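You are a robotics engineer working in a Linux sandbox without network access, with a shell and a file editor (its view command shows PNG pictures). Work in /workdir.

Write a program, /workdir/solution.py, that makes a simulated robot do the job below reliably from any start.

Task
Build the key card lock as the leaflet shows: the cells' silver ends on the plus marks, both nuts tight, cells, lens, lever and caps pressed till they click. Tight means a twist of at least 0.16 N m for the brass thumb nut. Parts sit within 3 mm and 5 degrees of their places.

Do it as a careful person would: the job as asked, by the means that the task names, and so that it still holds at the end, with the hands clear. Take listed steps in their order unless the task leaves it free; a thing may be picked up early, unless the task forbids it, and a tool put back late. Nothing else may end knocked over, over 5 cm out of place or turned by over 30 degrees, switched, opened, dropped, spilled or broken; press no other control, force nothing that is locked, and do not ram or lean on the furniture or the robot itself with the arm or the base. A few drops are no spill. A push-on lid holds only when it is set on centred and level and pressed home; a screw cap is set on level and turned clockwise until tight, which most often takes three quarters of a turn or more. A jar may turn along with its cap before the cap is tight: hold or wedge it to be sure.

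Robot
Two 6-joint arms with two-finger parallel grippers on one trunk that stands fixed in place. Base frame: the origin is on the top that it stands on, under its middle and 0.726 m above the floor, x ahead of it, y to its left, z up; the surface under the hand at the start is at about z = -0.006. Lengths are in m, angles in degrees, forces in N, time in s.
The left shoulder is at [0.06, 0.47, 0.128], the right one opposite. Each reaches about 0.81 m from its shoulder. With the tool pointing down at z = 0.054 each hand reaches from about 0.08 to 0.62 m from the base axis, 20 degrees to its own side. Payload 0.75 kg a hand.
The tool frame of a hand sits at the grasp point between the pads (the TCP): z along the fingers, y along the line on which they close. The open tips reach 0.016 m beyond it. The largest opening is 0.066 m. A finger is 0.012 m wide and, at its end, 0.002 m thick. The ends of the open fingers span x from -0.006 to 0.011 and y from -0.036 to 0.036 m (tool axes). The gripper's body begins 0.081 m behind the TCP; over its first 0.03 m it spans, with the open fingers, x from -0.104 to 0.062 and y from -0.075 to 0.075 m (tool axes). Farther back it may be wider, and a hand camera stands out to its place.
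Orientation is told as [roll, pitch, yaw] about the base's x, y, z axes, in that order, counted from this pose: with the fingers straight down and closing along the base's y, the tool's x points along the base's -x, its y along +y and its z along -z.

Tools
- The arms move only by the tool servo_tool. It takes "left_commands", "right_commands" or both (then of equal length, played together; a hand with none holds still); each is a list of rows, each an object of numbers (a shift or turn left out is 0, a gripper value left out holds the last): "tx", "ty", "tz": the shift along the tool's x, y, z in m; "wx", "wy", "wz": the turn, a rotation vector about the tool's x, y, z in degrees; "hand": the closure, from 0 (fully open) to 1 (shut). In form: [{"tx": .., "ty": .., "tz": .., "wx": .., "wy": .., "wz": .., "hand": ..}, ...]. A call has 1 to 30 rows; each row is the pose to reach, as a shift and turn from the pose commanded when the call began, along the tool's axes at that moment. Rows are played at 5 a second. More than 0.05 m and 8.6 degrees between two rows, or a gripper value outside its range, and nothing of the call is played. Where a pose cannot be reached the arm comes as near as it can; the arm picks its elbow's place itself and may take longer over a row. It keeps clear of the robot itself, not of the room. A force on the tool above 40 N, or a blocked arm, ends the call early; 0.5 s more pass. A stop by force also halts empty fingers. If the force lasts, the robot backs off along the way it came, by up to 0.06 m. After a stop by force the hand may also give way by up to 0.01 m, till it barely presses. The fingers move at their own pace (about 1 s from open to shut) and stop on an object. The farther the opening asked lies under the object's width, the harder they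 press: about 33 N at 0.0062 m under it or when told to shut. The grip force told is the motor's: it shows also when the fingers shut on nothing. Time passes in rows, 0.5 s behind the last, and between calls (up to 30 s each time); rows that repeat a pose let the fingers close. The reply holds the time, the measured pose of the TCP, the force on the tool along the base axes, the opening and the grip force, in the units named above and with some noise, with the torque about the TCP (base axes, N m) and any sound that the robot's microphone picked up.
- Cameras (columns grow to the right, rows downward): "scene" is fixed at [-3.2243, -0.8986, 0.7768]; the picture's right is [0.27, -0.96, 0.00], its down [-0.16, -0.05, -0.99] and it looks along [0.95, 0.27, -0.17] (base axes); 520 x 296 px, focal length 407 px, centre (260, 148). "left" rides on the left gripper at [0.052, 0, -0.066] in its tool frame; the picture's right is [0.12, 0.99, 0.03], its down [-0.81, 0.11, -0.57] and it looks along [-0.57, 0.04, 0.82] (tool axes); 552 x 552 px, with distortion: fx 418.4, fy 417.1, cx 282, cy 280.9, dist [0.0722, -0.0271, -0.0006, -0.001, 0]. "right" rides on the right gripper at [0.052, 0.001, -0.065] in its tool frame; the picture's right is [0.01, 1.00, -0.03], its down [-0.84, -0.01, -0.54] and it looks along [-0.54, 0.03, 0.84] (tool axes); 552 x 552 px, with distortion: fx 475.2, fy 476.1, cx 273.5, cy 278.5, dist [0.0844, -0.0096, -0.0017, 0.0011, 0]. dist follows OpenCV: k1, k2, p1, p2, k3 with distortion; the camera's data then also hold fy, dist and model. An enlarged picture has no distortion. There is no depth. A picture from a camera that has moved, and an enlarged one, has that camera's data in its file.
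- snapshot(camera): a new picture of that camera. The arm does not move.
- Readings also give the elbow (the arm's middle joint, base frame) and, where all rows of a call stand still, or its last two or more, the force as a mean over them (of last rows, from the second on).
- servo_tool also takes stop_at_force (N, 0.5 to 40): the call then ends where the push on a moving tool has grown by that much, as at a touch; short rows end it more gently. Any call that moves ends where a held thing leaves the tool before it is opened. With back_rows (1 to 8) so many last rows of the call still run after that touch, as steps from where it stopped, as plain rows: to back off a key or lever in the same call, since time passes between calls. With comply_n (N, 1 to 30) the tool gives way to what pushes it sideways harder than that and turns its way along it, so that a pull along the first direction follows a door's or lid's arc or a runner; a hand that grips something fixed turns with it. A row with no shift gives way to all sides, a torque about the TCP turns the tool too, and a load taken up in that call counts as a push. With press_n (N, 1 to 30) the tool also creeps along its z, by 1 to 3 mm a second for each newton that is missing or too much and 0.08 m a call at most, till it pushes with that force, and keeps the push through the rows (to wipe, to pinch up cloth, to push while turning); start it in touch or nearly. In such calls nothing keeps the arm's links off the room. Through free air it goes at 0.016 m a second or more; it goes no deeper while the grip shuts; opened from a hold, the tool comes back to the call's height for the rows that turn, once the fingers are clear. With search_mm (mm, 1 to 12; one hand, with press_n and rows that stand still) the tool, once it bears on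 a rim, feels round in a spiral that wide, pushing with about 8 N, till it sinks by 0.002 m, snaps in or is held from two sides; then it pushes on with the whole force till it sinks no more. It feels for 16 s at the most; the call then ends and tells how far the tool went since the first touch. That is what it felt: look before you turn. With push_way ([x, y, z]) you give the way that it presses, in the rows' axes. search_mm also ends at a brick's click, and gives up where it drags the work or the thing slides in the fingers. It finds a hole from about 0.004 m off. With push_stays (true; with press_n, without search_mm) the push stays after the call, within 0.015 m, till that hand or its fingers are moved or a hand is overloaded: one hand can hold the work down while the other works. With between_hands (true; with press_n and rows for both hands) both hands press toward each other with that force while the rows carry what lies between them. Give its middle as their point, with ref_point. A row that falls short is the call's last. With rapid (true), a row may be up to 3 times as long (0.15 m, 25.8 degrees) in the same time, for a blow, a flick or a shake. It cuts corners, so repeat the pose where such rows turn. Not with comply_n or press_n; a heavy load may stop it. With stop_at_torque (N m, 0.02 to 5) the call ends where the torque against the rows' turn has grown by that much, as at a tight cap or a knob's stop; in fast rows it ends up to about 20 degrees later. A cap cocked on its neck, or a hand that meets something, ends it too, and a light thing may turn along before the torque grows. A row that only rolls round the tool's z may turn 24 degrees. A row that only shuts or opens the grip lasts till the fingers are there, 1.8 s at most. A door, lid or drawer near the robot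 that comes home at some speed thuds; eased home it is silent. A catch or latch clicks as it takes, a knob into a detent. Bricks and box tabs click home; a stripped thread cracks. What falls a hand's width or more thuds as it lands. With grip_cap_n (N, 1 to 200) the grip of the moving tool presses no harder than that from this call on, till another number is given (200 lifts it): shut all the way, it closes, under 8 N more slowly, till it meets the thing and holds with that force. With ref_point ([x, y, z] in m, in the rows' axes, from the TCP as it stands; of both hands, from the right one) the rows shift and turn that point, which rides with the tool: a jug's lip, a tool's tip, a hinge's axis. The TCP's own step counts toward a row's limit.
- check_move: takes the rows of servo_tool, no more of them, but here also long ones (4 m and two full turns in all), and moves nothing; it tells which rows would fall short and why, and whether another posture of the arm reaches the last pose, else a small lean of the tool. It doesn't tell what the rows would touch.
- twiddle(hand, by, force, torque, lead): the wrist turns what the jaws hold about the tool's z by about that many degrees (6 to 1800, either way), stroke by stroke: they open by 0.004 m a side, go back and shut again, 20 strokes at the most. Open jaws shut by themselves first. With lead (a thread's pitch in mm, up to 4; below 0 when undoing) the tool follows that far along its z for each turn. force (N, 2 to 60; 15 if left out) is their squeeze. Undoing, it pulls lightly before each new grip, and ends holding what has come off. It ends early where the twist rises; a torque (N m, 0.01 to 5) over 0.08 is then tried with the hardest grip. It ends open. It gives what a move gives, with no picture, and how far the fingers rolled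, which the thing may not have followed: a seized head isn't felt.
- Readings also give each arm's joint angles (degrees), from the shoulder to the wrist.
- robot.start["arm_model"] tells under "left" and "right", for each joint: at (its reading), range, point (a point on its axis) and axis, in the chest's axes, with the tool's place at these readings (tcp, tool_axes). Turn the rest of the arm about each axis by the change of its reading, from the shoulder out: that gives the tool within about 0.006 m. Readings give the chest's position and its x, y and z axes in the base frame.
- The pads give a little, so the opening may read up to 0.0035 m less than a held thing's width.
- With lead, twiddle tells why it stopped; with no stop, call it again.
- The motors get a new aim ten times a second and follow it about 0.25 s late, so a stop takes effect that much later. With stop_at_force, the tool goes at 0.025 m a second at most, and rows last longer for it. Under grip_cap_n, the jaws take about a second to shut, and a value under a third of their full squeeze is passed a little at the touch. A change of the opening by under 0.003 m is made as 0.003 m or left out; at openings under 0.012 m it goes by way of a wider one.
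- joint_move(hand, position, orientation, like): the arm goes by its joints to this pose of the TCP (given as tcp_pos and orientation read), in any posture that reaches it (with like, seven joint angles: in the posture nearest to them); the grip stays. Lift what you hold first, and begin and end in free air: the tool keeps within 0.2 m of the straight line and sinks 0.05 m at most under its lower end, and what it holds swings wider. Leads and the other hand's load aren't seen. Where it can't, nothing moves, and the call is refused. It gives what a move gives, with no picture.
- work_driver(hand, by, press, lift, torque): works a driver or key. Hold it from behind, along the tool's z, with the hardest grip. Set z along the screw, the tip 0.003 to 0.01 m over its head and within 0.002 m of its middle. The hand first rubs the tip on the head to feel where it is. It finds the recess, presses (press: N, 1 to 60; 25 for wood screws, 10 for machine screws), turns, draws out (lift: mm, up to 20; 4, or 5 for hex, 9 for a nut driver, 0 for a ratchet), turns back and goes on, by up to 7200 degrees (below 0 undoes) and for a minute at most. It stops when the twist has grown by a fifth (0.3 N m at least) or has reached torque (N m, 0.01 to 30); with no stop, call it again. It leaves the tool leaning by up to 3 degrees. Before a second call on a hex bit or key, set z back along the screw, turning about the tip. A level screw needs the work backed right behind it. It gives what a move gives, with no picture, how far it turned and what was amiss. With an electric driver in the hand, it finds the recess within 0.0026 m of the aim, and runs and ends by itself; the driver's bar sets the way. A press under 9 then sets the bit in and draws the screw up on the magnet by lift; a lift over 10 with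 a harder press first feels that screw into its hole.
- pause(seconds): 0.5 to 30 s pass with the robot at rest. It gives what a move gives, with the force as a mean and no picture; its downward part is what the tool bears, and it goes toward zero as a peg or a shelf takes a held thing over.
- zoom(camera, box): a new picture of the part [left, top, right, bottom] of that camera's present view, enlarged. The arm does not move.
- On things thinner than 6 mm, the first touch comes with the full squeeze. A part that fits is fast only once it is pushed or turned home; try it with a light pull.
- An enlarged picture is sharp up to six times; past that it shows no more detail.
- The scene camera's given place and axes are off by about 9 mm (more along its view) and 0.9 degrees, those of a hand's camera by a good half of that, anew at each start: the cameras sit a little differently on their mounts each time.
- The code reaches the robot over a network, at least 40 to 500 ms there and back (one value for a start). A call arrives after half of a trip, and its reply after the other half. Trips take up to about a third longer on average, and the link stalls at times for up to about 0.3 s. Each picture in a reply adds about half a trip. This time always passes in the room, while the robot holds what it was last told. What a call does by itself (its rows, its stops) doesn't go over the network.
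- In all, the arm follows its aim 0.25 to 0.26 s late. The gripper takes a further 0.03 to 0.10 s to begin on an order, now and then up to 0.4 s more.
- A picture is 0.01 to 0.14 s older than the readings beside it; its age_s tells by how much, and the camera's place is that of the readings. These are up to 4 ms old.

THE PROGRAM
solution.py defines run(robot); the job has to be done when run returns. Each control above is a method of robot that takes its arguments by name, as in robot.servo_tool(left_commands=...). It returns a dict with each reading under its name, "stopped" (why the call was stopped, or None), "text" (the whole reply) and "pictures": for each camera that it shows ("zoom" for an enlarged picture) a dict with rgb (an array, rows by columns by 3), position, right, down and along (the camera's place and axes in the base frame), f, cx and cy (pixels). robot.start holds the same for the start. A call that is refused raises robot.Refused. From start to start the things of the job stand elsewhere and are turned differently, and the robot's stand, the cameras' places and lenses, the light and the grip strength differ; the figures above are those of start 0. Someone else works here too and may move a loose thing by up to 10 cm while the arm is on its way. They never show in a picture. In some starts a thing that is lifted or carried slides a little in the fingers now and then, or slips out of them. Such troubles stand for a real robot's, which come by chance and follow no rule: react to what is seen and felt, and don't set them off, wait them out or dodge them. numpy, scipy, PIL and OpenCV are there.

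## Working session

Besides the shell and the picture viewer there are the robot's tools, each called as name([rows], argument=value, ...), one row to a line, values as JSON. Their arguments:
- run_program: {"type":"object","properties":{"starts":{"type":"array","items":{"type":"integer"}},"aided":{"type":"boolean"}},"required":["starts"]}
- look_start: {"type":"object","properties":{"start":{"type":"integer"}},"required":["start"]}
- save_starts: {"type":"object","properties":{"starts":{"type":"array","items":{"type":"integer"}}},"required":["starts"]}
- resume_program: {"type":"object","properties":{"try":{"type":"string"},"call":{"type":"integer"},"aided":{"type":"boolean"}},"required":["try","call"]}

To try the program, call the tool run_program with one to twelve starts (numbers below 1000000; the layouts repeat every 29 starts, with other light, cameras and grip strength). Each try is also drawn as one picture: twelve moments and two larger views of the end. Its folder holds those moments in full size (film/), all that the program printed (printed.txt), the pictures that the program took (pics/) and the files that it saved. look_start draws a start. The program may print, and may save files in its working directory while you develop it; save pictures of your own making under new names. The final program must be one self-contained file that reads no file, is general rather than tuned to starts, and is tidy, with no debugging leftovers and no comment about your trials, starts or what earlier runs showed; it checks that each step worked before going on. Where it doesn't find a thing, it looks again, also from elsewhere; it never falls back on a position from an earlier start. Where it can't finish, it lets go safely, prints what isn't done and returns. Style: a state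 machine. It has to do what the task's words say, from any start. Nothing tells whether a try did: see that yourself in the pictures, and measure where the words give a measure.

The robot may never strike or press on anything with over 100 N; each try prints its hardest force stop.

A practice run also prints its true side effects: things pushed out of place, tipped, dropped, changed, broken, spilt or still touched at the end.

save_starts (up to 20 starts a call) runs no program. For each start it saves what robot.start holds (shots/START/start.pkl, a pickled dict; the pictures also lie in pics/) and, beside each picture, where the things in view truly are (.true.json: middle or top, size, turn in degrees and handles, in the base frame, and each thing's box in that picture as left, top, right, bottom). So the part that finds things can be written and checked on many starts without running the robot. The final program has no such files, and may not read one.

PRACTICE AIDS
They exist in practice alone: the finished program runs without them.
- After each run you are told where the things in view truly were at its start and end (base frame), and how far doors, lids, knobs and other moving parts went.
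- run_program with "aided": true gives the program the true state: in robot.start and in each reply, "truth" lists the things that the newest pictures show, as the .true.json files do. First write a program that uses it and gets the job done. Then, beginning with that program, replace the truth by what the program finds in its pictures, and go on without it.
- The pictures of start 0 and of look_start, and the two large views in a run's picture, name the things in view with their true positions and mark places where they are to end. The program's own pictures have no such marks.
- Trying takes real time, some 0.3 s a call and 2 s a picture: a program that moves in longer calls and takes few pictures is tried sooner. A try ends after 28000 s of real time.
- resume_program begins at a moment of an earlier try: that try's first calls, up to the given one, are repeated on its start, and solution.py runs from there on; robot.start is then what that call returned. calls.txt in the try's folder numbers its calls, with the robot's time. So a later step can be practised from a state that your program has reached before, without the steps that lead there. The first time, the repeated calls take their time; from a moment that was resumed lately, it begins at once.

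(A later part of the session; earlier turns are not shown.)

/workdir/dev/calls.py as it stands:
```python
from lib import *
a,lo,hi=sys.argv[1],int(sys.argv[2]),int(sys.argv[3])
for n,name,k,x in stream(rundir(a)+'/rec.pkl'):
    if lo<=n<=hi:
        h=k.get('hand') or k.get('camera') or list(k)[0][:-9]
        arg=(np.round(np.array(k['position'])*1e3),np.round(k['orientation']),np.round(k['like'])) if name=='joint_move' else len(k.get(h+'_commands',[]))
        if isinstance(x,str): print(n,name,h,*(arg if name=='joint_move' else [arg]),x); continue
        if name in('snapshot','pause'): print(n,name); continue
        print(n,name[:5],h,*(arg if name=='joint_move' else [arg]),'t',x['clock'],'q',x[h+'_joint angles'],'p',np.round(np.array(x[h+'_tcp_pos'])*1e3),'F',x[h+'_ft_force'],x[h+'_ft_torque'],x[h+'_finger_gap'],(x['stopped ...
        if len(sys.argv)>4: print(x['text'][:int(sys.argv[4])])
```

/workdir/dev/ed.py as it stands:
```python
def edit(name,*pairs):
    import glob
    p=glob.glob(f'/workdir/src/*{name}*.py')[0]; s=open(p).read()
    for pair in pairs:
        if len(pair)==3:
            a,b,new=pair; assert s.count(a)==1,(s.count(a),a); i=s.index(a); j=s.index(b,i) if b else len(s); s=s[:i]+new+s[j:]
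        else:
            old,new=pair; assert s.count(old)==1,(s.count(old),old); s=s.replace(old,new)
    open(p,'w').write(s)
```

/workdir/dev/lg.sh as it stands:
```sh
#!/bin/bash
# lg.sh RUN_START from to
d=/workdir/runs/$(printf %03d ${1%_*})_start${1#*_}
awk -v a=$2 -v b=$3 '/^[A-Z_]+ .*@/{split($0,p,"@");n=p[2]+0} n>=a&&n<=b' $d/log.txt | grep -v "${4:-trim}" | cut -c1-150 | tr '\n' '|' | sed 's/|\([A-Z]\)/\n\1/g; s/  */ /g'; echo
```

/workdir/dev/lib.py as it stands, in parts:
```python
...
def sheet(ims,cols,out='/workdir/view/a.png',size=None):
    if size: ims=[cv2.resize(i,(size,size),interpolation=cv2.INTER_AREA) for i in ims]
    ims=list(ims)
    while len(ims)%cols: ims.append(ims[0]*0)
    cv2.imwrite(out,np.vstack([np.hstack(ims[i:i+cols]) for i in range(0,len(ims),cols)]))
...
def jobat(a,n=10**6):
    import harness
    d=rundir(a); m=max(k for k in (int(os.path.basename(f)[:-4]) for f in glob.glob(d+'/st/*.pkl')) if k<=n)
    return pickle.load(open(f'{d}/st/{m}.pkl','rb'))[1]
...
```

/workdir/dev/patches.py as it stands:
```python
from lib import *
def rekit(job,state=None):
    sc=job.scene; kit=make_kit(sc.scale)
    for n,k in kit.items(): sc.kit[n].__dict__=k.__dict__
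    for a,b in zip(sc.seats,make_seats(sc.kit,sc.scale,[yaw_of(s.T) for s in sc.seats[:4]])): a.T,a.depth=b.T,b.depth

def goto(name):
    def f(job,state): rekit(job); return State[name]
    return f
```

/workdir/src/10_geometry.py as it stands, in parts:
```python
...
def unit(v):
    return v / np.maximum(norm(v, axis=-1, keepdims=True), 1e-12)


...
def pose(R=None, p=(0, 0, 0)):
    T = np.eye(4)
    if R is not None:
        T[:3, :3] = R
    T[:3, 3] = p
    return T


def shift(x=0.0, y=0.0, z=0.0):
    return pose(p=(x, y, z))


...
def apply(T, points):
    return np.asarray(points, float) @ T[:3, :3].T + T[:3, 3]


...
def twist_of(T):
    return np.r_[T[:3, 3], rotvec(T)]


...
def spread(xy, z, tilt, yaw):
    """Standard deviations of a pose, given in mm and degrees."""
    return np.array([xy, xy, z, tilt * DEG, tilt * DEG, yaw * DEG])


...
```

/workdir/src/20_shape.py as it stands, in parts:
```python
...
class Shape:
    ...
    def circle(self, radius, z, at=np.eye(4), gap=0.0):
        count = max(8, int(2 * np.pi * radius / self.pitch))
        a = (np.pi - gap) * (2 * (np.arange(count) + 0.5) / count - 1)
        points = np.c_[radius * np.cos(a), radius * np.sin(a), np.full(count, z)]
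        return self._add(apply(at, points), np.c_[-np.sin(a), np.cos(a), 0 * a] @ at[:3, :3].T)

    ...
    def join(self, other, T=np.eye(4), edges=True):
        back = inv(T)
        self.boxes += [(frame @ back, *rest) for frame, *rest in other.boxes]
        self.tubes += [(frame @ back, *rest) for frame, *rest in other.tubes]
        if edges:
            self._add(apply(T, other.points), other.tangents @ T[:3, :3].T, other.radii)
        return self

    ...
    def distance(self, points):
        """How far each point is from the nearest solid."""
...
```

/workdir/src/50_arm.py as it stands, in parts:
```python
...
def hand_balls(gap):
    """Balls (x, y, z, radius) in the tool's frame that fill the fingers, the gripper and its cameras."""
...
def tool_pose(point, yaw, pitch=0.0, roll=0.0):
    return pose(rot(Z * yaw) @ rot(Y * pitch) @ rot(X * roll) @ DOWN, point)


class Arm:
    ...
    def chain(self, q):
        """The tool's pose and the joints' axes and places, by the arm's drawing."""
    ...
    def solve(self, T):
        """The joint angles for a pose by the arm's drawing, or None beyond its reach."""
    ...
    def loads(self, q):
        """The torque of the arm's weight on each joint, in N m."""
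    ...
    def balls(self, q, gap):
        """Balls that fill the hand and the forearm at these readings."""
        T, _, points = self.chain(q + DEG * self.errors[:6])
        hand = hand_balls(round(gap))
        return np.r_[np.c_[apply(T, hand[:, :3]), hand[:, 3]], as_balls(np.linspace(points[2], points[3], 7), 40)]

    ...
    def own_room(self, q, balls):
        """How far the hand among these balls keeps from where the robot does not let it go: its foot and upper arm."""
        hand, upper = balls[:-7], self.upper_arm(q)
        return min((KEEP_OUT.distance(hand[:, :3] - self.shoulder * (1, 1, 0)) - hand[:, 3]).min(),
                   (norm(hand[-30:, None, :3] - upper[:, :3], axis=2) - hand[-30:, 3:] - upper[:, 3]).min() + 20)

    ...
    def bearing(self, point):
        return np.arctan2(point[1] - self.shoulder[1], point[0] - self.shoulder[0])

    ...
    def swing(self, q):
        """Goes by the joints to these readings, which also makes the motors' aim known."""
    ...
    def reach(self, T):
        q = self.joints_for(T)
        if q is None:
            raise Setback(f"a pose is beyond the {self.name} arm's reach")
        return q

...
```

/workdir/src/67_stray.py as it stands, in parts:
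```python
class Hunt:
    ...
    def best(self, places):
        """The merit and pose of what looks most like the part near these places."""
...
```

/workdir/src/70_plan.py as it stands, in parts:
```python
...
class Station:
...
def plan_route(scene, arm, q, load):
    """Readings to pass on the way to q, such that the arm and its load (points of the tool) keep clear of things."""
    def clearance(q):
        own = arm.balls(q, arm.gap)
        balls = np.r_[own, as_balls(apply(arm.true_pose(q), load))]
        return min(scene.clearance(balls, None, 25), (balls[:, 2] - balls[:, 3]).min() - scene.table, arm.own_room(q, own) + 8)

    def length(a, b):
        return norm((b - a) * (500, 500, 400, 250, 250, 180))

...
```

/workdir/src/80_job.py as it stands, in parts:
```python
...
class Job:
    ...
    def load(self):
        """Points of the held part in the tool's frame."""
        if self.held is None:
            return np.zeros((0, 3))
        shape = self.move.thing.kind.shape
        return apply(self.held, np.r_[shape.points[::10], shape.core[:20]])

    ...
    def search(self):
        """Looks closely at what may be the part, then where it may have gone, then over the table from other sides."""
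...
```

```bash
cd /workdir/dev; cat > e4.py <<'E'
from ed import edit
edit('arm',
('''        self.confirm(q, 16)

    def confirm(self, q, tolerance):
        """Makes sure that nothing has kept the tool from getting to these readings."""
''','''        self.confirm(16)

    def ease(self, stops):
        """Goes gently through these readings."""
        path = [self.q]
        for q in stops:
            a, rows = path[-1], int(np.abs((q - path[-1]) / DEG / (3.5, 2, 3.5, 5, 5, 7)).max()) + 3
            speed = np.minimum(np.minimum(np.arange(rows) + 1, rows - np.arange(rows)), 3)
            path += list(a + np.outer(np.cumsum(speed) / speed.sum(), q - a))
        self.follow(path)
        self.confirm(16)

    def confirm(self, tolerance):
        """Makes sure that nothing but friction keeps the tool from its aim."""
        q = np.clip(self.q, *(self.aim + self.lag(self.q, way) for way in (1, -1)))
'''),
('''            last = T
        ways =''','''            last = T
        self.follow(path)

    def follow(self, path):
        """Goes through these readings, a row for each, aiming off for sag and friction."""
        ways ='''),
('zip(path[1:], ways)], gap)','zip(path[1:], ways)])'),
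('pace=12.0, gap=None','pace=12.0'),
('self.confirm(self.reach(T), 8)','self.confirm(8)'))
edit('job',
('''        for here in plan_route(self.scene, arm, q, self.load()) if self.scene else [q]:
            arm.swing(here)
''','''        stops = plan_route(self.scene, arm, q, self.load()) if self.scene else [q]
        if self.held is not None:
            return arm.ease(stops)
        for a, b in itertools.pairwise([arm.q, *stops]):
            for here in np.linspace(a, b, 2 + int(abs(b[0] - a[0]) / 1.3))[1:]:
                arm.swing(here)
'''))
edit('plan',
('''    def routes():''','''    def way(a, b):
        """Readings on the way, each also as they may be when the laden shoulder falls behind the other joints."""
        path = np.linspace(a, b, 3 + int(length(a, b) / 25))[1:]
        behind = np.clip(np.minimum(a[1] - path[:, 1], 2 * (path[:, 1] - b[1])), 0, 3 * DEG * max(arm.loads(a)[1] - 6, 0))
        return [[here] + [here + lag * SHOULDER] * int(lag > 0) for here, lag in zip(path, behind)]

    def routes():'''),
('path = np.vstack([np.linspace(a, b, 3 + int(length(a, b) / 25))[1:] for a, b in itertools.pairwise(stops)])','path = [here for a, b in itertools.pairwise(stops) for here in way(a, b)]'),
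('clearance(here) - min','min(map(clearance, here)) - min'),
('    return [here for a, b in itertools.pairwise(best[1])','\n','    return best[1][1:]'))
E
python e4.py; ./lg.sh 31_109 197 222 "trim\|off\|route"; python calls.py 31_109 203 206 3000 | grep -v "^left_\|^right_\|^chest\|^head\|^clock" | cut -c1-500;  ./lg.sh 31_109 680 730 "trim\|off\|route"; python calls.py 31_109 686 690 3000 | grep -v "^left_\|^right_\|^chest\|^head\|^clock" | cut -c1-500
```

```text
CHOOSE cell @197 t=311| plan cell none
SEARCH cell @197 t=311| # 200
CHOOSE cell @200 t=316| plan cell right cost 9 (7,3) gaps 27,20 from [ 239. -518.] to seat lean 0
INSPECT cell @200 t=316| # 202| seen cell 0.61 [0.13 1.99 0.27 0. -0.33 -0.69]
PICK cell @202 t=321| # 205| close 0.54 [-0.07 0.21 -0.51 -0. -0.27 -0.04]
SETBACK the right arm stopped: out of reach
RECOVER cell @206 t=328
CHOOSE cell @207 t=329| plan cell right cost 14 (11,3) gaps 27,20 from [ 237. -517.] to seat lean 1
INSPECT cell @207 t=329| # 210| seen cell 0.63 [-0.19 -0.33 0.17 -0. 0.63 0.43]
PICK cell @210 t=335| # 213| close 0.57 [0.2 0.49 0.33 0. -0.18 -0.4 ]
SETBACK the right arm stopped: out of reach
RECOVER cell @214 t=342
CHOOSE cell @215 t=344| plan cell right cost 16 (12,4) gaps 27,20 from [ 237. -517.] to seat lean 10
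INSPECT cell @215 t=344| # 218| seen cell 0.67 [-0.2 -0.54 0.16 -0. 0.26 0.1 ]
PICK cell @218 t=347| # 221| close 0.63 [0.18 0.19 -0.07 0. -0. -0.21]| glided [-0.78 0.24 0. ]| landed [-0.78 0.24 0. ]| gripped 11.60 12.87 [0. -0.61 -0.33 0.44 -0.12 0.07] [0.4 0.3 2.3]| # 225| held 0.73 11.60 [-0.12 -0.08 -0.28 0.47 0.09 -0.11]|
203 servo right 3 t 324.2 q [-15.4, -23.3, 0.0, 146.2, -1.8, 55.9, 89.8] p [ 244. -526.   65.] F [0.8, -0.2, 1.6] [0.03, 0.12, -0.01] 0.027  
right joints allow a turn about the tool's z of: [80.0, -260.0]
204 servo right 4 t 325.8 q [-15.9, -18.2, 0.0, 150.0, -1.2, 47.3, 89.0] p [ 241. -525.   32.] F [0.8, -1.1, 1.3] [0.02, 0.15, 0.01] 0.027  
right joints allow a turn about the tool's z of: [80.0, -260.0]
205 snapshot
206 servo right 6 t 327.8 q [-16.0, -15.3, 0.0, 151.5, -1.3, 42.9, 89.0] p [ 241. -525.   17.] F [0.4, -0.7, 2.8] [0.04, 0.1, -0.02] 0.027  
right hand out of reach, approached as far as the arm can: row 5 (row 5: the arm would meet the robot's body; short by 0.005 m and 0.0 degrees)
right joints allow a turn about the tool's z of: [0.0, -180.0]
CHOOSE nut @681 t=1171| plan lever right cost 79 (43,22) gaps 35,40 from [ 45. -581.] to [ 130. -100.] lean 37
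INSPECT lever @681 t=1171| # 686| seen lever 0.45 [1.21 0.86 -1.77 0.22 -0.28 -0.39]
PICK lever @686 t=1182
SETBACK the right arm stopped: out of reach
RECOVER lever @688 t=1187
CHOOSE lever @689 t=1188| plan lever right cost 112 (68,11) gaps 40,40 from [ 45. -579.] to [150. 81.] lean 37
INSPECT lever @689 t=1188| # 693| seen lever 0.56 [0.12 -0.1 0. -0.39 0.53 -0.27]
PICK lever @693 t=1197
SETBACK the right arm stopped: out of reach
RECOVER lever @695 t=1202
CHOOSE lever @696 t=1204| plan lever right cost 109 (70,22) gaps 35,40 from [ 45. -579.] to [ 130. -100.] lean 36
INSPECT lever @696 t=1204| # 701| seen lever 0.42 [-0.1 0.1 -0.02 0.28 -0.62 0.32]
PICK lever @701 t=1213
SETBACK the right arm stopped: out of reach
RECOVER lever @703 t=1218
CHOOSE lever @704 t=1219| plan lever right cost 141 (93,11) gaps 40,40 from [ 45. -579.] to [150. 81.] lean 37
INSPECT lever @704 t=1219| # 708| seen lever 0.56 [0.25 -0.25 0.01 -0.26 0.64 -0.25]
PICK lever @708 t=1228
SETBACK the right arm stopped: out of reach
RECOVER lever @710 t=1233
CHOOSE lever @711 t=1234| plan lever right cost 133 (94,22) gaps 35,40 from [ 45. -579.] to [ 130. -100.] lean 36
INSPECT lever @711 t=1234| # 716
SETBACK the lever is not where it was
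RECOVER lever @716 t=1244
CHOOSE lever @717 t=1247| plan lever none
SEARCH lever @717 t=1247| # 721
CHOOSE lever @721 t=1252| plan lever none
SEARCH lever @721 t=1252| # 726
CHOOSE lever @726 t=1259| plan lever right cost 134 (98,22) gaps 35,40 from [ 45. -579.] to [ 130. -100.] lean 37
INSPECT lever @726 t=1259| # 730
SETBACK the lever is not where it was
RECOVER lever @730 t=1270|
686 snapshot
687 servo right 3 t 1185.0 q [-116.7, -4.6, 0.0, 137.6, 8.9, 81.2, 152.6] p [  22. -612.   64.] F [-0.3, -0.7, 0.6] [-0.07, 0.05, 0.02] 0.0346  
right joints allow a turn about the tool's z of: [20.0, -320.0]
688 servo right 5 t 1186.7 q [-118.3, -3.4, 0.0, 143.5, 7.8, 74.6, 150.1] p [  25. -590.   38.] F [-0.8, -1.1, 0.7] [0.08, -0.08, -0.02] 0.0346  
right hand out of reach, approached as far as the arm can: row 5 (row 5: the arm would meet the robot's body; short by 0.007 m and 0.0 degrees)
right joints allow a turn about the tool's z of: [10.0, 0.0]
689 servo right 4 t 1188.2 q [-118.3, -9.3, 0.0, 141.6, 7.6, 81.8, 151.6] p [  26. -589.   68.] F [-0.7, -1.8, -2.5] [-0.15, 0.05, 0.01] 0.0347  
right joints allow a turn about the tool's z of: [10.0, -10.0]
690 joint right [  26. -590.  184.] [-22. -26.  91.] [-118.  -23.    0.  128.    8.  108.  156.] t 1192.5 q [-118.2, -21.7, 0.0, 128.6, 7.9, 107.0, 155.8] p [  26. -589.  177.] F [0.6, 0.0, -1.7] [-0.09, 0.1, 0.0] 0.0346  
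```

```bash
cd /workdir/dev; cat > exp_body.py <<'E'
from harness import *
def run(robot):
    arms=[Arm(robot,n) for n in('left','right')]; seed=int(abs(arms[0].q[0])*1e5); rng=np.random.default_rng(seed); out=[]; t0=time.time()
    for arm in arms: arm.swing(arm.solve(tool_pose((250,440*arm.side,230),0)))
    for k in range(40):
        arm=arms[k%2]; az=rng.uniform(-125,125)*DEG; roll=rng.uniform(-150,150)*DEG; u=rot(Z*az)@X; foot=arm.shoulder*(1,1,0)
        q=arm.solve(tool_pose(foot+180*u+190*Z,az)); q[5]=roll
        try:
            for s in np.linspace(arm.q,q,4)[1:]: arm.swing(s)
        except Exception as e: print(e); continue
        T0=arm.chain(arm.aim)[0]
        for j in range(16):
            z=rng.uniform(0,40) if j%3 else rng.uniform(40,170)
            for _ in range(100):
                lean=rot(Z*az)@np.array([rng.normal(0,16),rng.uniform(-15,58),0])*DEG; R=rot(lean)@rot(Z*rng.uniform(-15,15)*DEG)@T0[:3,:3]
                TT=[pose(R,foot+r*u+z*Z) for r in np.arange(260,50,-7)]; q=arm.solve(TT[0])
                if q is not None and q[4]>25*DEG and q[4]<115*DEG and abs(q[5])<160*DEG: break
            rows=[dict(zip(("tx","ty","tz","wx","wy","wz"),(twist_of(inv(T0)@T)/spread(1e3,1e3,1,1)).tolist())) for T in TT]
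            try: r=robot.check_move(**{arm.name+'_commands':rows})['text']
            except Exception as e: r=str(e)
            out.append((arm.name,TT,r))
        pickle.dump(out,open('body.pkl','wb'))
        if time.time()-t0>900: break
    print(len(out),time.time()-t0)
E
cat > ../solution.py <<'E'
import sys; sys.path.insert(0,'/workdir/dev')
from exp_body import run
E
```

```text
(no output)
```

run_program(starts=[0,1], aided=true)

```text
start 0: the program ran to its end; ended at 240 s after 762 calls; force stops 0; side effects: none; picture: runs/032_start0/film.png
truly, at the start (base frame, m): lock motor middle [0.414, 0.246, 0.002], turned 148.0 degrees; spring ring middle [0.463, 0.242, -0.001], turned -95.0 degrees; lock cover middle [0.403, 0.037, 0.01], turned -109.0 degrees; orange lock cell middle [0.485, 0.451, 0.0], turned -90.0 degrees; orange lock cell middle [0.289, 0.31, 0.0], turned 93.0 degrees; door lever middle [0.388, -0.19, 0.004], turned 177.0 degrees; card lock leaflet middle [0.6, 0.074, 0.122], turned -100.0 degrees
truly, at the end (base frame, m): lock motor middle [0.414, 0.246, 0.002], turned 148.0 degrees; spring ring middle [0.463, 0.242, -0.001], turned -95.0 degrees; lock cover middle [0.403, 0.037, 0.01], turned -109.0 degrees; orange lock cell middle [0.485, 0.451, 0.0], turned -90.0 degrees; orange lock cell middle [0.289, 0.31, 0.0], turned 93.0 degrees; brass thumb nut middle [0.056, -0.236, 0.0], turned 157.0 degrees; wooden spindle holder middle [0.192, -0.151, 0.004], turned -106.0 degrees; carton of spare cells middle [0.539, 0.577, 0.022], turned -117.0 degrees
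640 261.9668037891388

start 1: the program ran to its end; ended at 263 s after 762 calls; force stops 0; side effects: none; picture: runs/032_start1/film.png
truly, at the start (base frame, m): circuit board middle [0.476, 0.264, -0.002], turned 67.0 degrees; reader coil middle [0.143, 0.019, -0.004], turned 30.0 degrees; lock motor middle [0.078, -0.336, 0.0], turned 178.0 degrees; spring ring middle [0.201, 0.472, -0.004], turned 53.0 degrees; square spindle middle [0.143, -0.242, 0.022], turned 70.0 degrees; key cylinder middle [0.202, -0.32, 0.003], turned -32.0 degrees; lock cover middle [0.391, -0.048, 0.008], turned 85.0 degrees; orange lock cell middle [0.61, 0.378, -0.002], turned 108.0 degrees; orange lock cell middle [0.405, 0.208, -0.002], turned 60.0 degrees; orange lock cell middle [0.222, -0.389, -0.002], turned -23.0 degrees; orange lock cell middle [0.521, 0.416, -0.002], turned 134.0 degrees; brass thumb nut middle [0.015, -0.315, -0.002], turned -31.0 degrees; brass thumb nut middle [0.045, -0.214, -0.002], turned 124.0 degrees; reader lens middle [0.248, 0.4, -0.003], turned -40.0 degrees; keyhole cap middle [0.324, 0.329, -0.003], turned 111.0 degrees; door lever middle [0.389, -0.302, 0.003], turned 135.0 degrees
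truly, at the end (base frame, m): circuit board middle [0.476, 0.264, -0.002], turned 67.0 degrees; reader coil middle [0.143, 0.019, -0.004], turned 30.0 degrees; lock motor middle [0.078, -0.336, 0.0], turned 178.0 degrees; lever hub middle [0.442, -0.417, 0.0], turned 15.0 degrees; spring ring middle [0.201, 0.472, -0.004], turned 53.0 degrees; square spindle middle [0.143, -0.242, 0.022], turned 70.0 degrees; key cylinder middle [0.202, -0.32, 0.003], turned -32.0 degrees; lock cover middle [0.391, -0.048, 0.008], turned 85.0 degrees; orange lock cell middle [0.61, 0.378, -0.002], turned 108.0 degrees; orange lock cell middle [0.405, 0.208, -0.002], turned 60.0 degrees; orange lock cell middle [0.222, -0.389, -0.002], turned -23.0 degrees; orange lock cell middle [0.521, 0.416, -0.002], turned 134.0 degrees; brass thumb nut middle [0.015, -0.315, -0.002], turned -31.0 degrees; brass thumb nut middle [0.045, -0.214, -0.002], turned 124.0 degrees; reader lens middle [0.248, 0.4, -0.003], turned -40.0 degrees; keyhole cap middle [0.324, 0.329, -0.003], turned 111.0 degrees
640 280.5744903087616
```

```bash
cd /workdir/dev; python -c "
import pickle,re
D=pickle.load(open('../runs/032_start0/body.pkl','rb'))
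for n,TT,r in D[:3]+D[50:52]: print(' '.join(l for l in r.splitlines() if not re.match('left_|right_|chest|head|clock',l))[:700],'\n')"
```

```text
left hand would fall short: row 23, 24, 25, 26, 27, 28, 29, 30 (row 23: the arm would meet the robot's body; short by 0.006 m and 0.0 degrees; no clear posture reaches the last pose from here) 

left hand would fall short: row 15, 16, 17, 18, 19, 20, 21, 22, 23, 24, 25, 26, 27, 28, 29, 30 (row 15: the arm would meet the robot's body; short by 0.007 m and 0.0 degrees; no clear posture reaches the last pose from here) 

left hand would fall short: row 18, 19, 20, 21, 22, 23, 24, 25, 26, 27, 28, 29, 30 (row 18: the arm would meet the robot's body; short by 0.007 m and 0.0 degrees; no clear posture reaches the last pose from here) 

right hand would fall short: row 20, 21, 22, 23, 24, 25, 26, 27, 28, 29, 30 (row 20: the arm would meet the robot's body; short by 0.004 m and 0.0 degrees; no clear posture reaches the last pose from here) 

right hand would fall short: row 20, 21, 22, 23, 24, 25, 26, 27, 28, 29, 30 (row 20: the arm would meet the robot's body; short by 0.005 m and 0.0 degrees; no clear posture reaches the last pose from here) 
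```

```bash
cd /workdir/dev; cat > body1.py <<'E'
from lib import *
import re,collections
job=jobat('31_109'); A={a.name:a for a in job.arms}
for a in A.values(): a.errors=a.errors*0
B=[]; why=collections.Counter()
for s in (0,1):
  for n,TT,r in pickle.load(open(f'../runs/032_start{s}/body.pkl','rb')):
    m=re.search(r'\(row (\d+): (.*?); short by ([\d.]+) m and ([\d.]+)',r); why[m[2] if m else r[-50:]]+=1
    if not m or m[1]=='1' or 'body' not in m[2]: continue
    k=int(m[1])-1; f=min(float(m[3])*1e3/7,1.5); T=TT[k]*(1-f)+TT[k-1]*f; arm=A[n]; q=arm.solve(T); B.append((arm,T,q))
if __name__=='__main__':
    print(why); o=np.array([a.own_room(q,a.balls(q,66)) for a,T,q in B]); print(np.percentile(o,[0,1,5,25,50,75,95,99,100]))
    r=np.array([norm((T[:3,3]-a.shoulder)[:2]) for a,T,q in B]); z=np.array([T[2,3] for a,T,q in B]); Q=np.array([q for a,T,q in B])/DEG
    lean=np.array([np.arcsin(-T[:2,2]@unit((T[:3,3]-a.shoulder)[:2])) for a,T,q in B])/DEG; az=np.array([a.bearing(T[:3,3]) for a,T,q in B])/DEG
    ims=[]
    for x,lo,hi,c,k in ((z,0,170,(lean+15)/75,z>-1),(lean,-15,60,np.abs(Q[:,5])/170,z<40),(az,-130,130,(lean+15)/75,z<40)):
        im=np.full((440,440,3),255,np.uint8)
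        for g in range(50,270,25): im[440-2*(g-45)]=210
        for a,b,d in zip(x[k],r[k],c[k]): cv2.circle(im,(int((a-lo)/(hi-lo)*440),int(440-2*(b-45))),2,cv2.applyColorMap(np.uint8([[np.clip(d,0,1)*255]]),cv2.COLORMAP_JET)[0,0].tolist(),-1)
        ims.append(im)
    sheet(ims,3)
E
python body1.py
```

```text
Counter({"the arm would meet the robot's body": 1211, 'every row is in reach': 64, 'joint 6 at its end (1 is at the shoulder)': 4, 'joint 1 at its end (1 is at the shoulder)': 1})
[-29.63 -12.68  -7.06   0.34   4.77   8.27  30.11  45.81  53.6 ]
```

View /workdir/view/a.png

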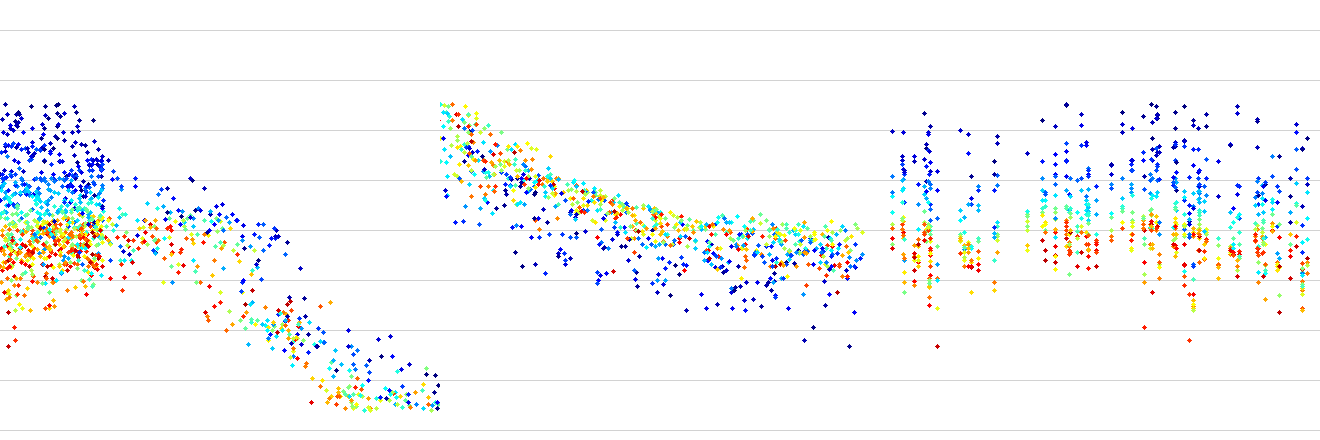

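```bash
cd /workdir/dev; cat > body2.py <<'E'
from body1 import *
H=hand_balls(66); P=np.array([apply(T,H[:,:3])-a.shoulder*(1,1,0) for a,T,q in B]); Q=np.array([q for a,T,q in B])/DEG
d=np.array([KEEP_OUT.distance(p)-H[:,3] for p in P]); k=d.argmin(1); o=d.min(1); p=P[np.arange(len(P)),k]
az=np.arctan2(p[:,1],p[:,0])/DEG; tip=H[k,2]>-70
ims=[]
for x,lo,hi,c,m in ((p[:,2],-10,200,(az+130)/260,tip),(az,-150,150,p[:,2]/100,tip),(p[:,2],-10,200,np.abs(Q[:,5])/170,~tip)):
    im=np.full((440,440,3),255,np.uint8)
    for g in range(-30,60,10): im[440-4*(g+40)]=210 if g else 0
    for a,b,e in zip(x[m],o[m],c[m]): cv2.circle(im,(int((a-lo)/(hi-lo)*440),int(440-4*(b+40))),2,cv2.applyColorMap(np.uint8([[np.clip(e,0,1)*255]]),cv2.COLORMAP_JET)[0,0].tolist(),-1)
    ims.append(im)
sheet(ims,3)
for i in np.argsort(-o)[:60:6]: print(o[i].round(),Q[i].round(),H[k[i]],p[i].round(),(B[i][1][:3,3]-B[i][0].shoulder*(1,1,0)).round())
E
python body2.py
```

```text
70.0 [-59. -61. 144. -13. 102. 103.] [ 9.4 34.5 14.5  0. ] [ -1. -93. 152.] [-15. -62. 169.]
62.0 [ 51. -40. 140.   8. 108.  64.] [-1.5 34.5 14.5  0. ] [ 15.  89. 144.] [ 14.  61. 169.]
59.0 [-53. -67. 146.  -3.  95.  49.] [  9.4 -34.5  14.5   0. ] [ -2. -42. 141.] [ 30. -57. 158.]
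54.0 [ 48. -39. 141. -10. 105. -81.] [ -1.5 -34.5  14.5   0. ] [ 88.  35. 136.] [ 66.  23. 163.]
52.0 [-109.  -27.  140.    1.  109.  -34.] [ -1.5 -34.5  14.5   0. ] [-46. -55. 134.] [-18. -58. 159.]
48.0 [  46.  -41.  142.    5.  104. -102.] [  9.4 -34.5  14.5   0. ] [ 46.  74. 130.] [ 28.  55. 158.]
45.0 [-134.  -45.  144.   10.  101.   87.] [-1.5 34.5 14.5  0. ] [-31. -90. 127.] [-15. -67. 153.]
42.0 [113. -53. 147.  -9.  92. 103.] [ 9.4 33.  14.5  0. ] [-14. 113. 124.] [ -2.  82. 142.]
40.0 [  0. -44. 146.  13.  93.  45.] [ -1.5 -33.   14.5   0. ] [ 53.  26. 122.] [ 79.  47. 136.]
37.0 [-89. -30. 144.  -8. 105.  19.] [-1.5 34.5 14.5  0. ] [  3. -54. 119.] [-27. -55. 142.]
```

View /workdir/view/a.png

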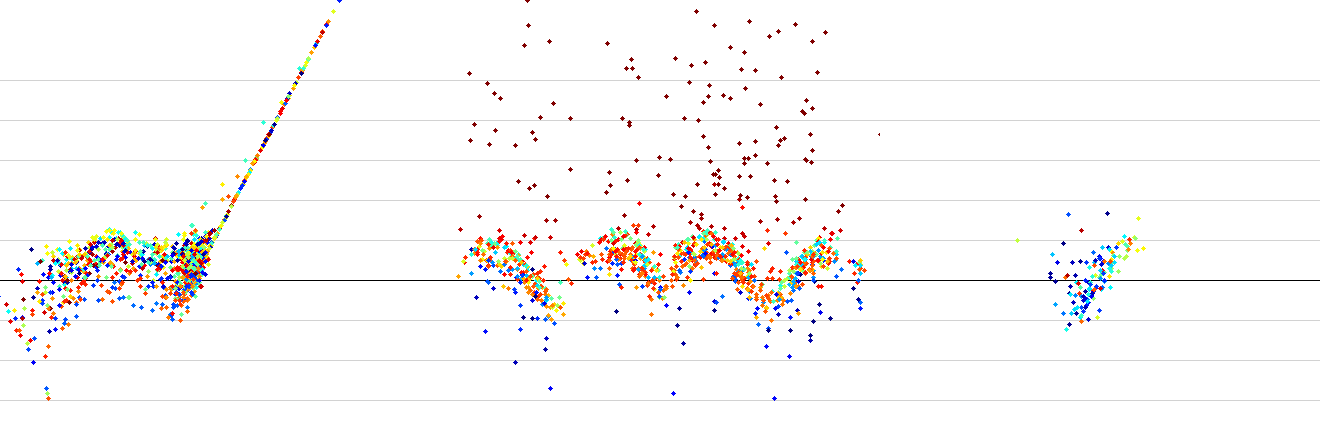

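```bash
cd /workdir/dev; cat > body3.py <<'E'
from body1 import *
TT=np.array([shift(*-a.shoulder*(1,1,0))@T for a,T,q in B]); low=TT[:,2,3]<125; TT=TT[low]
def dist(F,H):
    P=np.einsum('nij,kj->nki',TT[:,:3,:3],H[:,:3])+TT[:,None,:3,3]
    return norm(P[:,:,None]-F[:,:3],axis=3)-F[:,3]-H[:,3,None]
F0=np.array([[*(45*rot(Z*a*DEG)@X+45*Z),72] for a in(-115,-25,35,110)])
H=hand_balls(66)
s=least_squares(lambda x:np.r_[dist(x.reshape(-1,4),H).min((1,2)),(x-F0.ravel())*.02],F0.ravel(),loss='soft_l1',max_nfev=25); F=s.x.reshape(-1,4); print(F.round(),np.percentile(s.fun,[0,1,5,25,50,75,95,99,100]))
H0=np.array([(3,y*s,z,r) for s in(-1,1) for y,z,r in((37,3,14),(42,-20,20),(45,-50,28))]+[(0,-45,-95,42),(0,45,-95,42),(50,0,-85,30),(-95,0,-130,42),(0,0,-160,50),(0,0,-205,50)],float)
x0=np.r_[F.ravel(),H0.ravel()]
f=lambda x:np.r_[dist(x[:16].reshape(-1,4),x[16:].reshape(-1,4)).min((1,2)),(x-x0)*.05]
s=least_squares(f,x0,loss='soft_l1',max_nfev=80); F,H=s.x[:16].reshape(-1,4),s.x[16:].reshape(-1,4); D=dist(F,H)
print(np.c_[F,np.bincount(D.min(1).argmin(1),minlength=4)].round(1)); print(np.c_[H,np.bincount(D.min(2).argmin(1),minlength=len(H))].round(1)); print(np.percentile(s.fun[:len(TT)],[0,1,5,25,50,75,95,99,100]))
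E
python body3.py
```

```text
[[-19. -46.  53.  68.]
 [ 46. -26.  51.  68.]
 [ 48.  32.  51.  63.]
 [-19.  47.  50.  67.]] [-25.81 -19.88 -10.91  -2.12  -0.     2.17   7.08   9.37  21.56]
[[-21.3 -49.1  57.4  63.6 259. ]
 [ 50.1 -28.   53.4  61.8 217. ]
 [ 50.4  34.8  54.5  58.  372. ]
 [-19.4  47.8  57.2  64.4 254. ]]
[[   2.4  -33.3    4.3   12.7  290. ]
 [  -1.2  -35.3  -25.3   23.    86. ]
 [  -0.3  -35.7  -53.2   35.2  167. ]
 [   4.2   33.7    5.2   12.1  227. ]
 [   0.3   35.3  -22.5   21.4   65. ]
 [  -0.5   39.1  -56.3   34.1  119. ]
 [  -1.9  -43.4  -84.4   39.2   65. ]
 [  -2.3   47.9  -81.9   34.5   36. ]
 [  61.6    2.9  -92.    11.    39. ]
 [-101.6    3.8 -128.5   34.9    8. ]
 [   0.     0.  -160.    50.     0. ]
 [   0.     0.  -205.    50.     0. ]]
[-26.74 -19.88  -8.85  -1.98  -0.02   2.03   5.79   8.19  30.12]
```

```bash
cd /workdir; ls shots | tr '\n' ' '; python -c "
import json,glob,numpy as np
def load(s):
    D={}
    for f in glob.glob(f'shots/{s}/pics/*.true.json'):
        j=json.load(open(f)); j=j if isinstance(j,list) else j.get('things',j)
        for t in j:
            c=t.get('centre') or t.get('top'); D[(t['name'],round(c[0]*1e3),round(c[1]*1e3))]=1
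    return sorted(D)
for s in (18,22,23,25): print(s,[x for x in load(s) if x[0] in('door lever','reader coil','orange lock cell','lock cover','lock motor')])
import os
for s in sorted(map(int,os.listdir('shots'))):
    n=[(a,round(np.hypot(x-60,abs(y)-470))) for a,x,y in load(s) if np.hypot(x-60,abs(y)-470)<150]
    if n: print(s,n)
"
```

```text
0 1 10 11 12 13 14 15 16 17 18 19 2 20 21 22 23 24 25 26 27 28 29 3 30 31 32 33 34 35 36 37 38 39 4 5 6 7 8 9 18 [('door lever', 408, -310), ('lock cover', 373, -18), ('lock motor', 507, 369), ('orange lock cell', 67, 229), ('orange lock cell', 98, 63), ('orange lock cell', 155, -384), ('orange lock cell', 521, -344), ('reader coil', 237, -397)]
22 [('door lever', 92, -607), ('lock cover', 460, -104), ('lock motor', 131, 78), ('orange lock cell', 197, -352), ('orange lock cell', 225, -469), ('orange lock cell', 243, -519), ('orange lock cell', 377, 107), ('reader coil', 164, -219)]
23 [('door lever', 392, -287), ('lock cover', 394, 27), ('lock motor', 514, -300), ('orange lock cell', 370, 230), ('orange lock cell', 579, 306)]
25 [('door lever', 54, -266), ('lock cover', 325, -14), ('orange lock cell', 372, 201), ('orange lock cell', 393, 135), ('orange lock cell', 401, 70)]
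1 [('lock motor', 135), ('spring ring', 141)]
8 [('reader lens', 134)]
9 [('keyhole cap', 145)]
11 [('orange lock cell', 129), ('orange lock cell', 147)]
12 [('orange lock cell', 139)]
13 [('brass thumb nut', 138)]
14 [('orange lock cell', 138)]
17 [('lock motor', 130)]
18 [('orange lock cell', 128)]
21 [('reader lens', 145)]
22 [('door lever', 141)]
24 [('reader coil', 144)]
26 [('reader coil', 126)]
27 [('keyhole cap', 143), ('spring ring', 146)]
30 [('lock motor', 135), ('spring ring', 141)]
37 [('reader lens', 134)]
38 [('keyhole cap', 145)]
```

```bash
cd /workdir; wc -l src/*; cat dev/stub.sh; cat dev/lg.sh; ls dev | head -100
```

```text
    12 src/00_head.py
   102 src/10_geometry.py
   143 src/20_shape.py
   234 src/30_view.py
    60 src/40_lock.py
    88 src/45_parts.py
   396 src/50_arm.py
   154 src/55_kit.py
    50 src/60_calibration.py
   306 src/65_scene.py
    89 src/67_stray.py
   211 src/70_plan.py
   676 src/80_job.py
  2521 total
#!/bin/bash
# stub.sh [args to start()]
cat > /workdir/solution.py <<F
import sys; sys.path.insert(0,'/workdir/dev')
from harness import *
from patches import *
def run(robot): start(robot,$1)
F
#!/bin/bash
# lg.sh RUN_START from to
d=/workdir/runs/$(printf %03d ${1%_*})_start${1#*_}
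awk -v a=$2 -v b=$3 '/^[A-Z_]+ .*@/{split($0,p,"@");n=p[2]+0} n>=a&&n<=b' $d/log.txt | grep -v "${4:-trim}" | cut -c1-150 | tr '\n' '|' | sed 's/|\([A-Z]\)/\n\1/g; s/  */ /g'; echo
__pycache__
an13.py
an_fine.py
an_fine2.py
an_glide.py
an_k.py
an_trim.py
b_cover.py
b_lever.py
body1.py
body2.py
body3.py
build.py
calls.py
clicks.py
collect13.py
colours.py
crops.py
digest.py
drops.py
e.py
e1.py
e2.py
e3.py
e4.py
ed.py
errmodel.py
errmodel2.py
exp_body.py
exp_drop.py
explib.py
fit_cover.py
fit_fing.py
fit_leaf.py
fit_lock.py
fit_lock2.py
fit_parts.py
harness.py
jm.py
kin.py
lg.sh
lib.py
mosaic.py
old_lock.py
overview.py
partdata.py
patches.py
q.py
sheet.py
show.py
showpart.py
stats.py
stub.sh
t_all.sh
t_clear.py
t_hunt.py
t_leaf.py
t_leaf2.py
t_odd.py
t_plan.py
t_probe.py
t_probe2.py
t_ref.py
t_scan.py
t_smoke.py
t_table.py
t_wall.py
things.py
tile.py
v1.py
```

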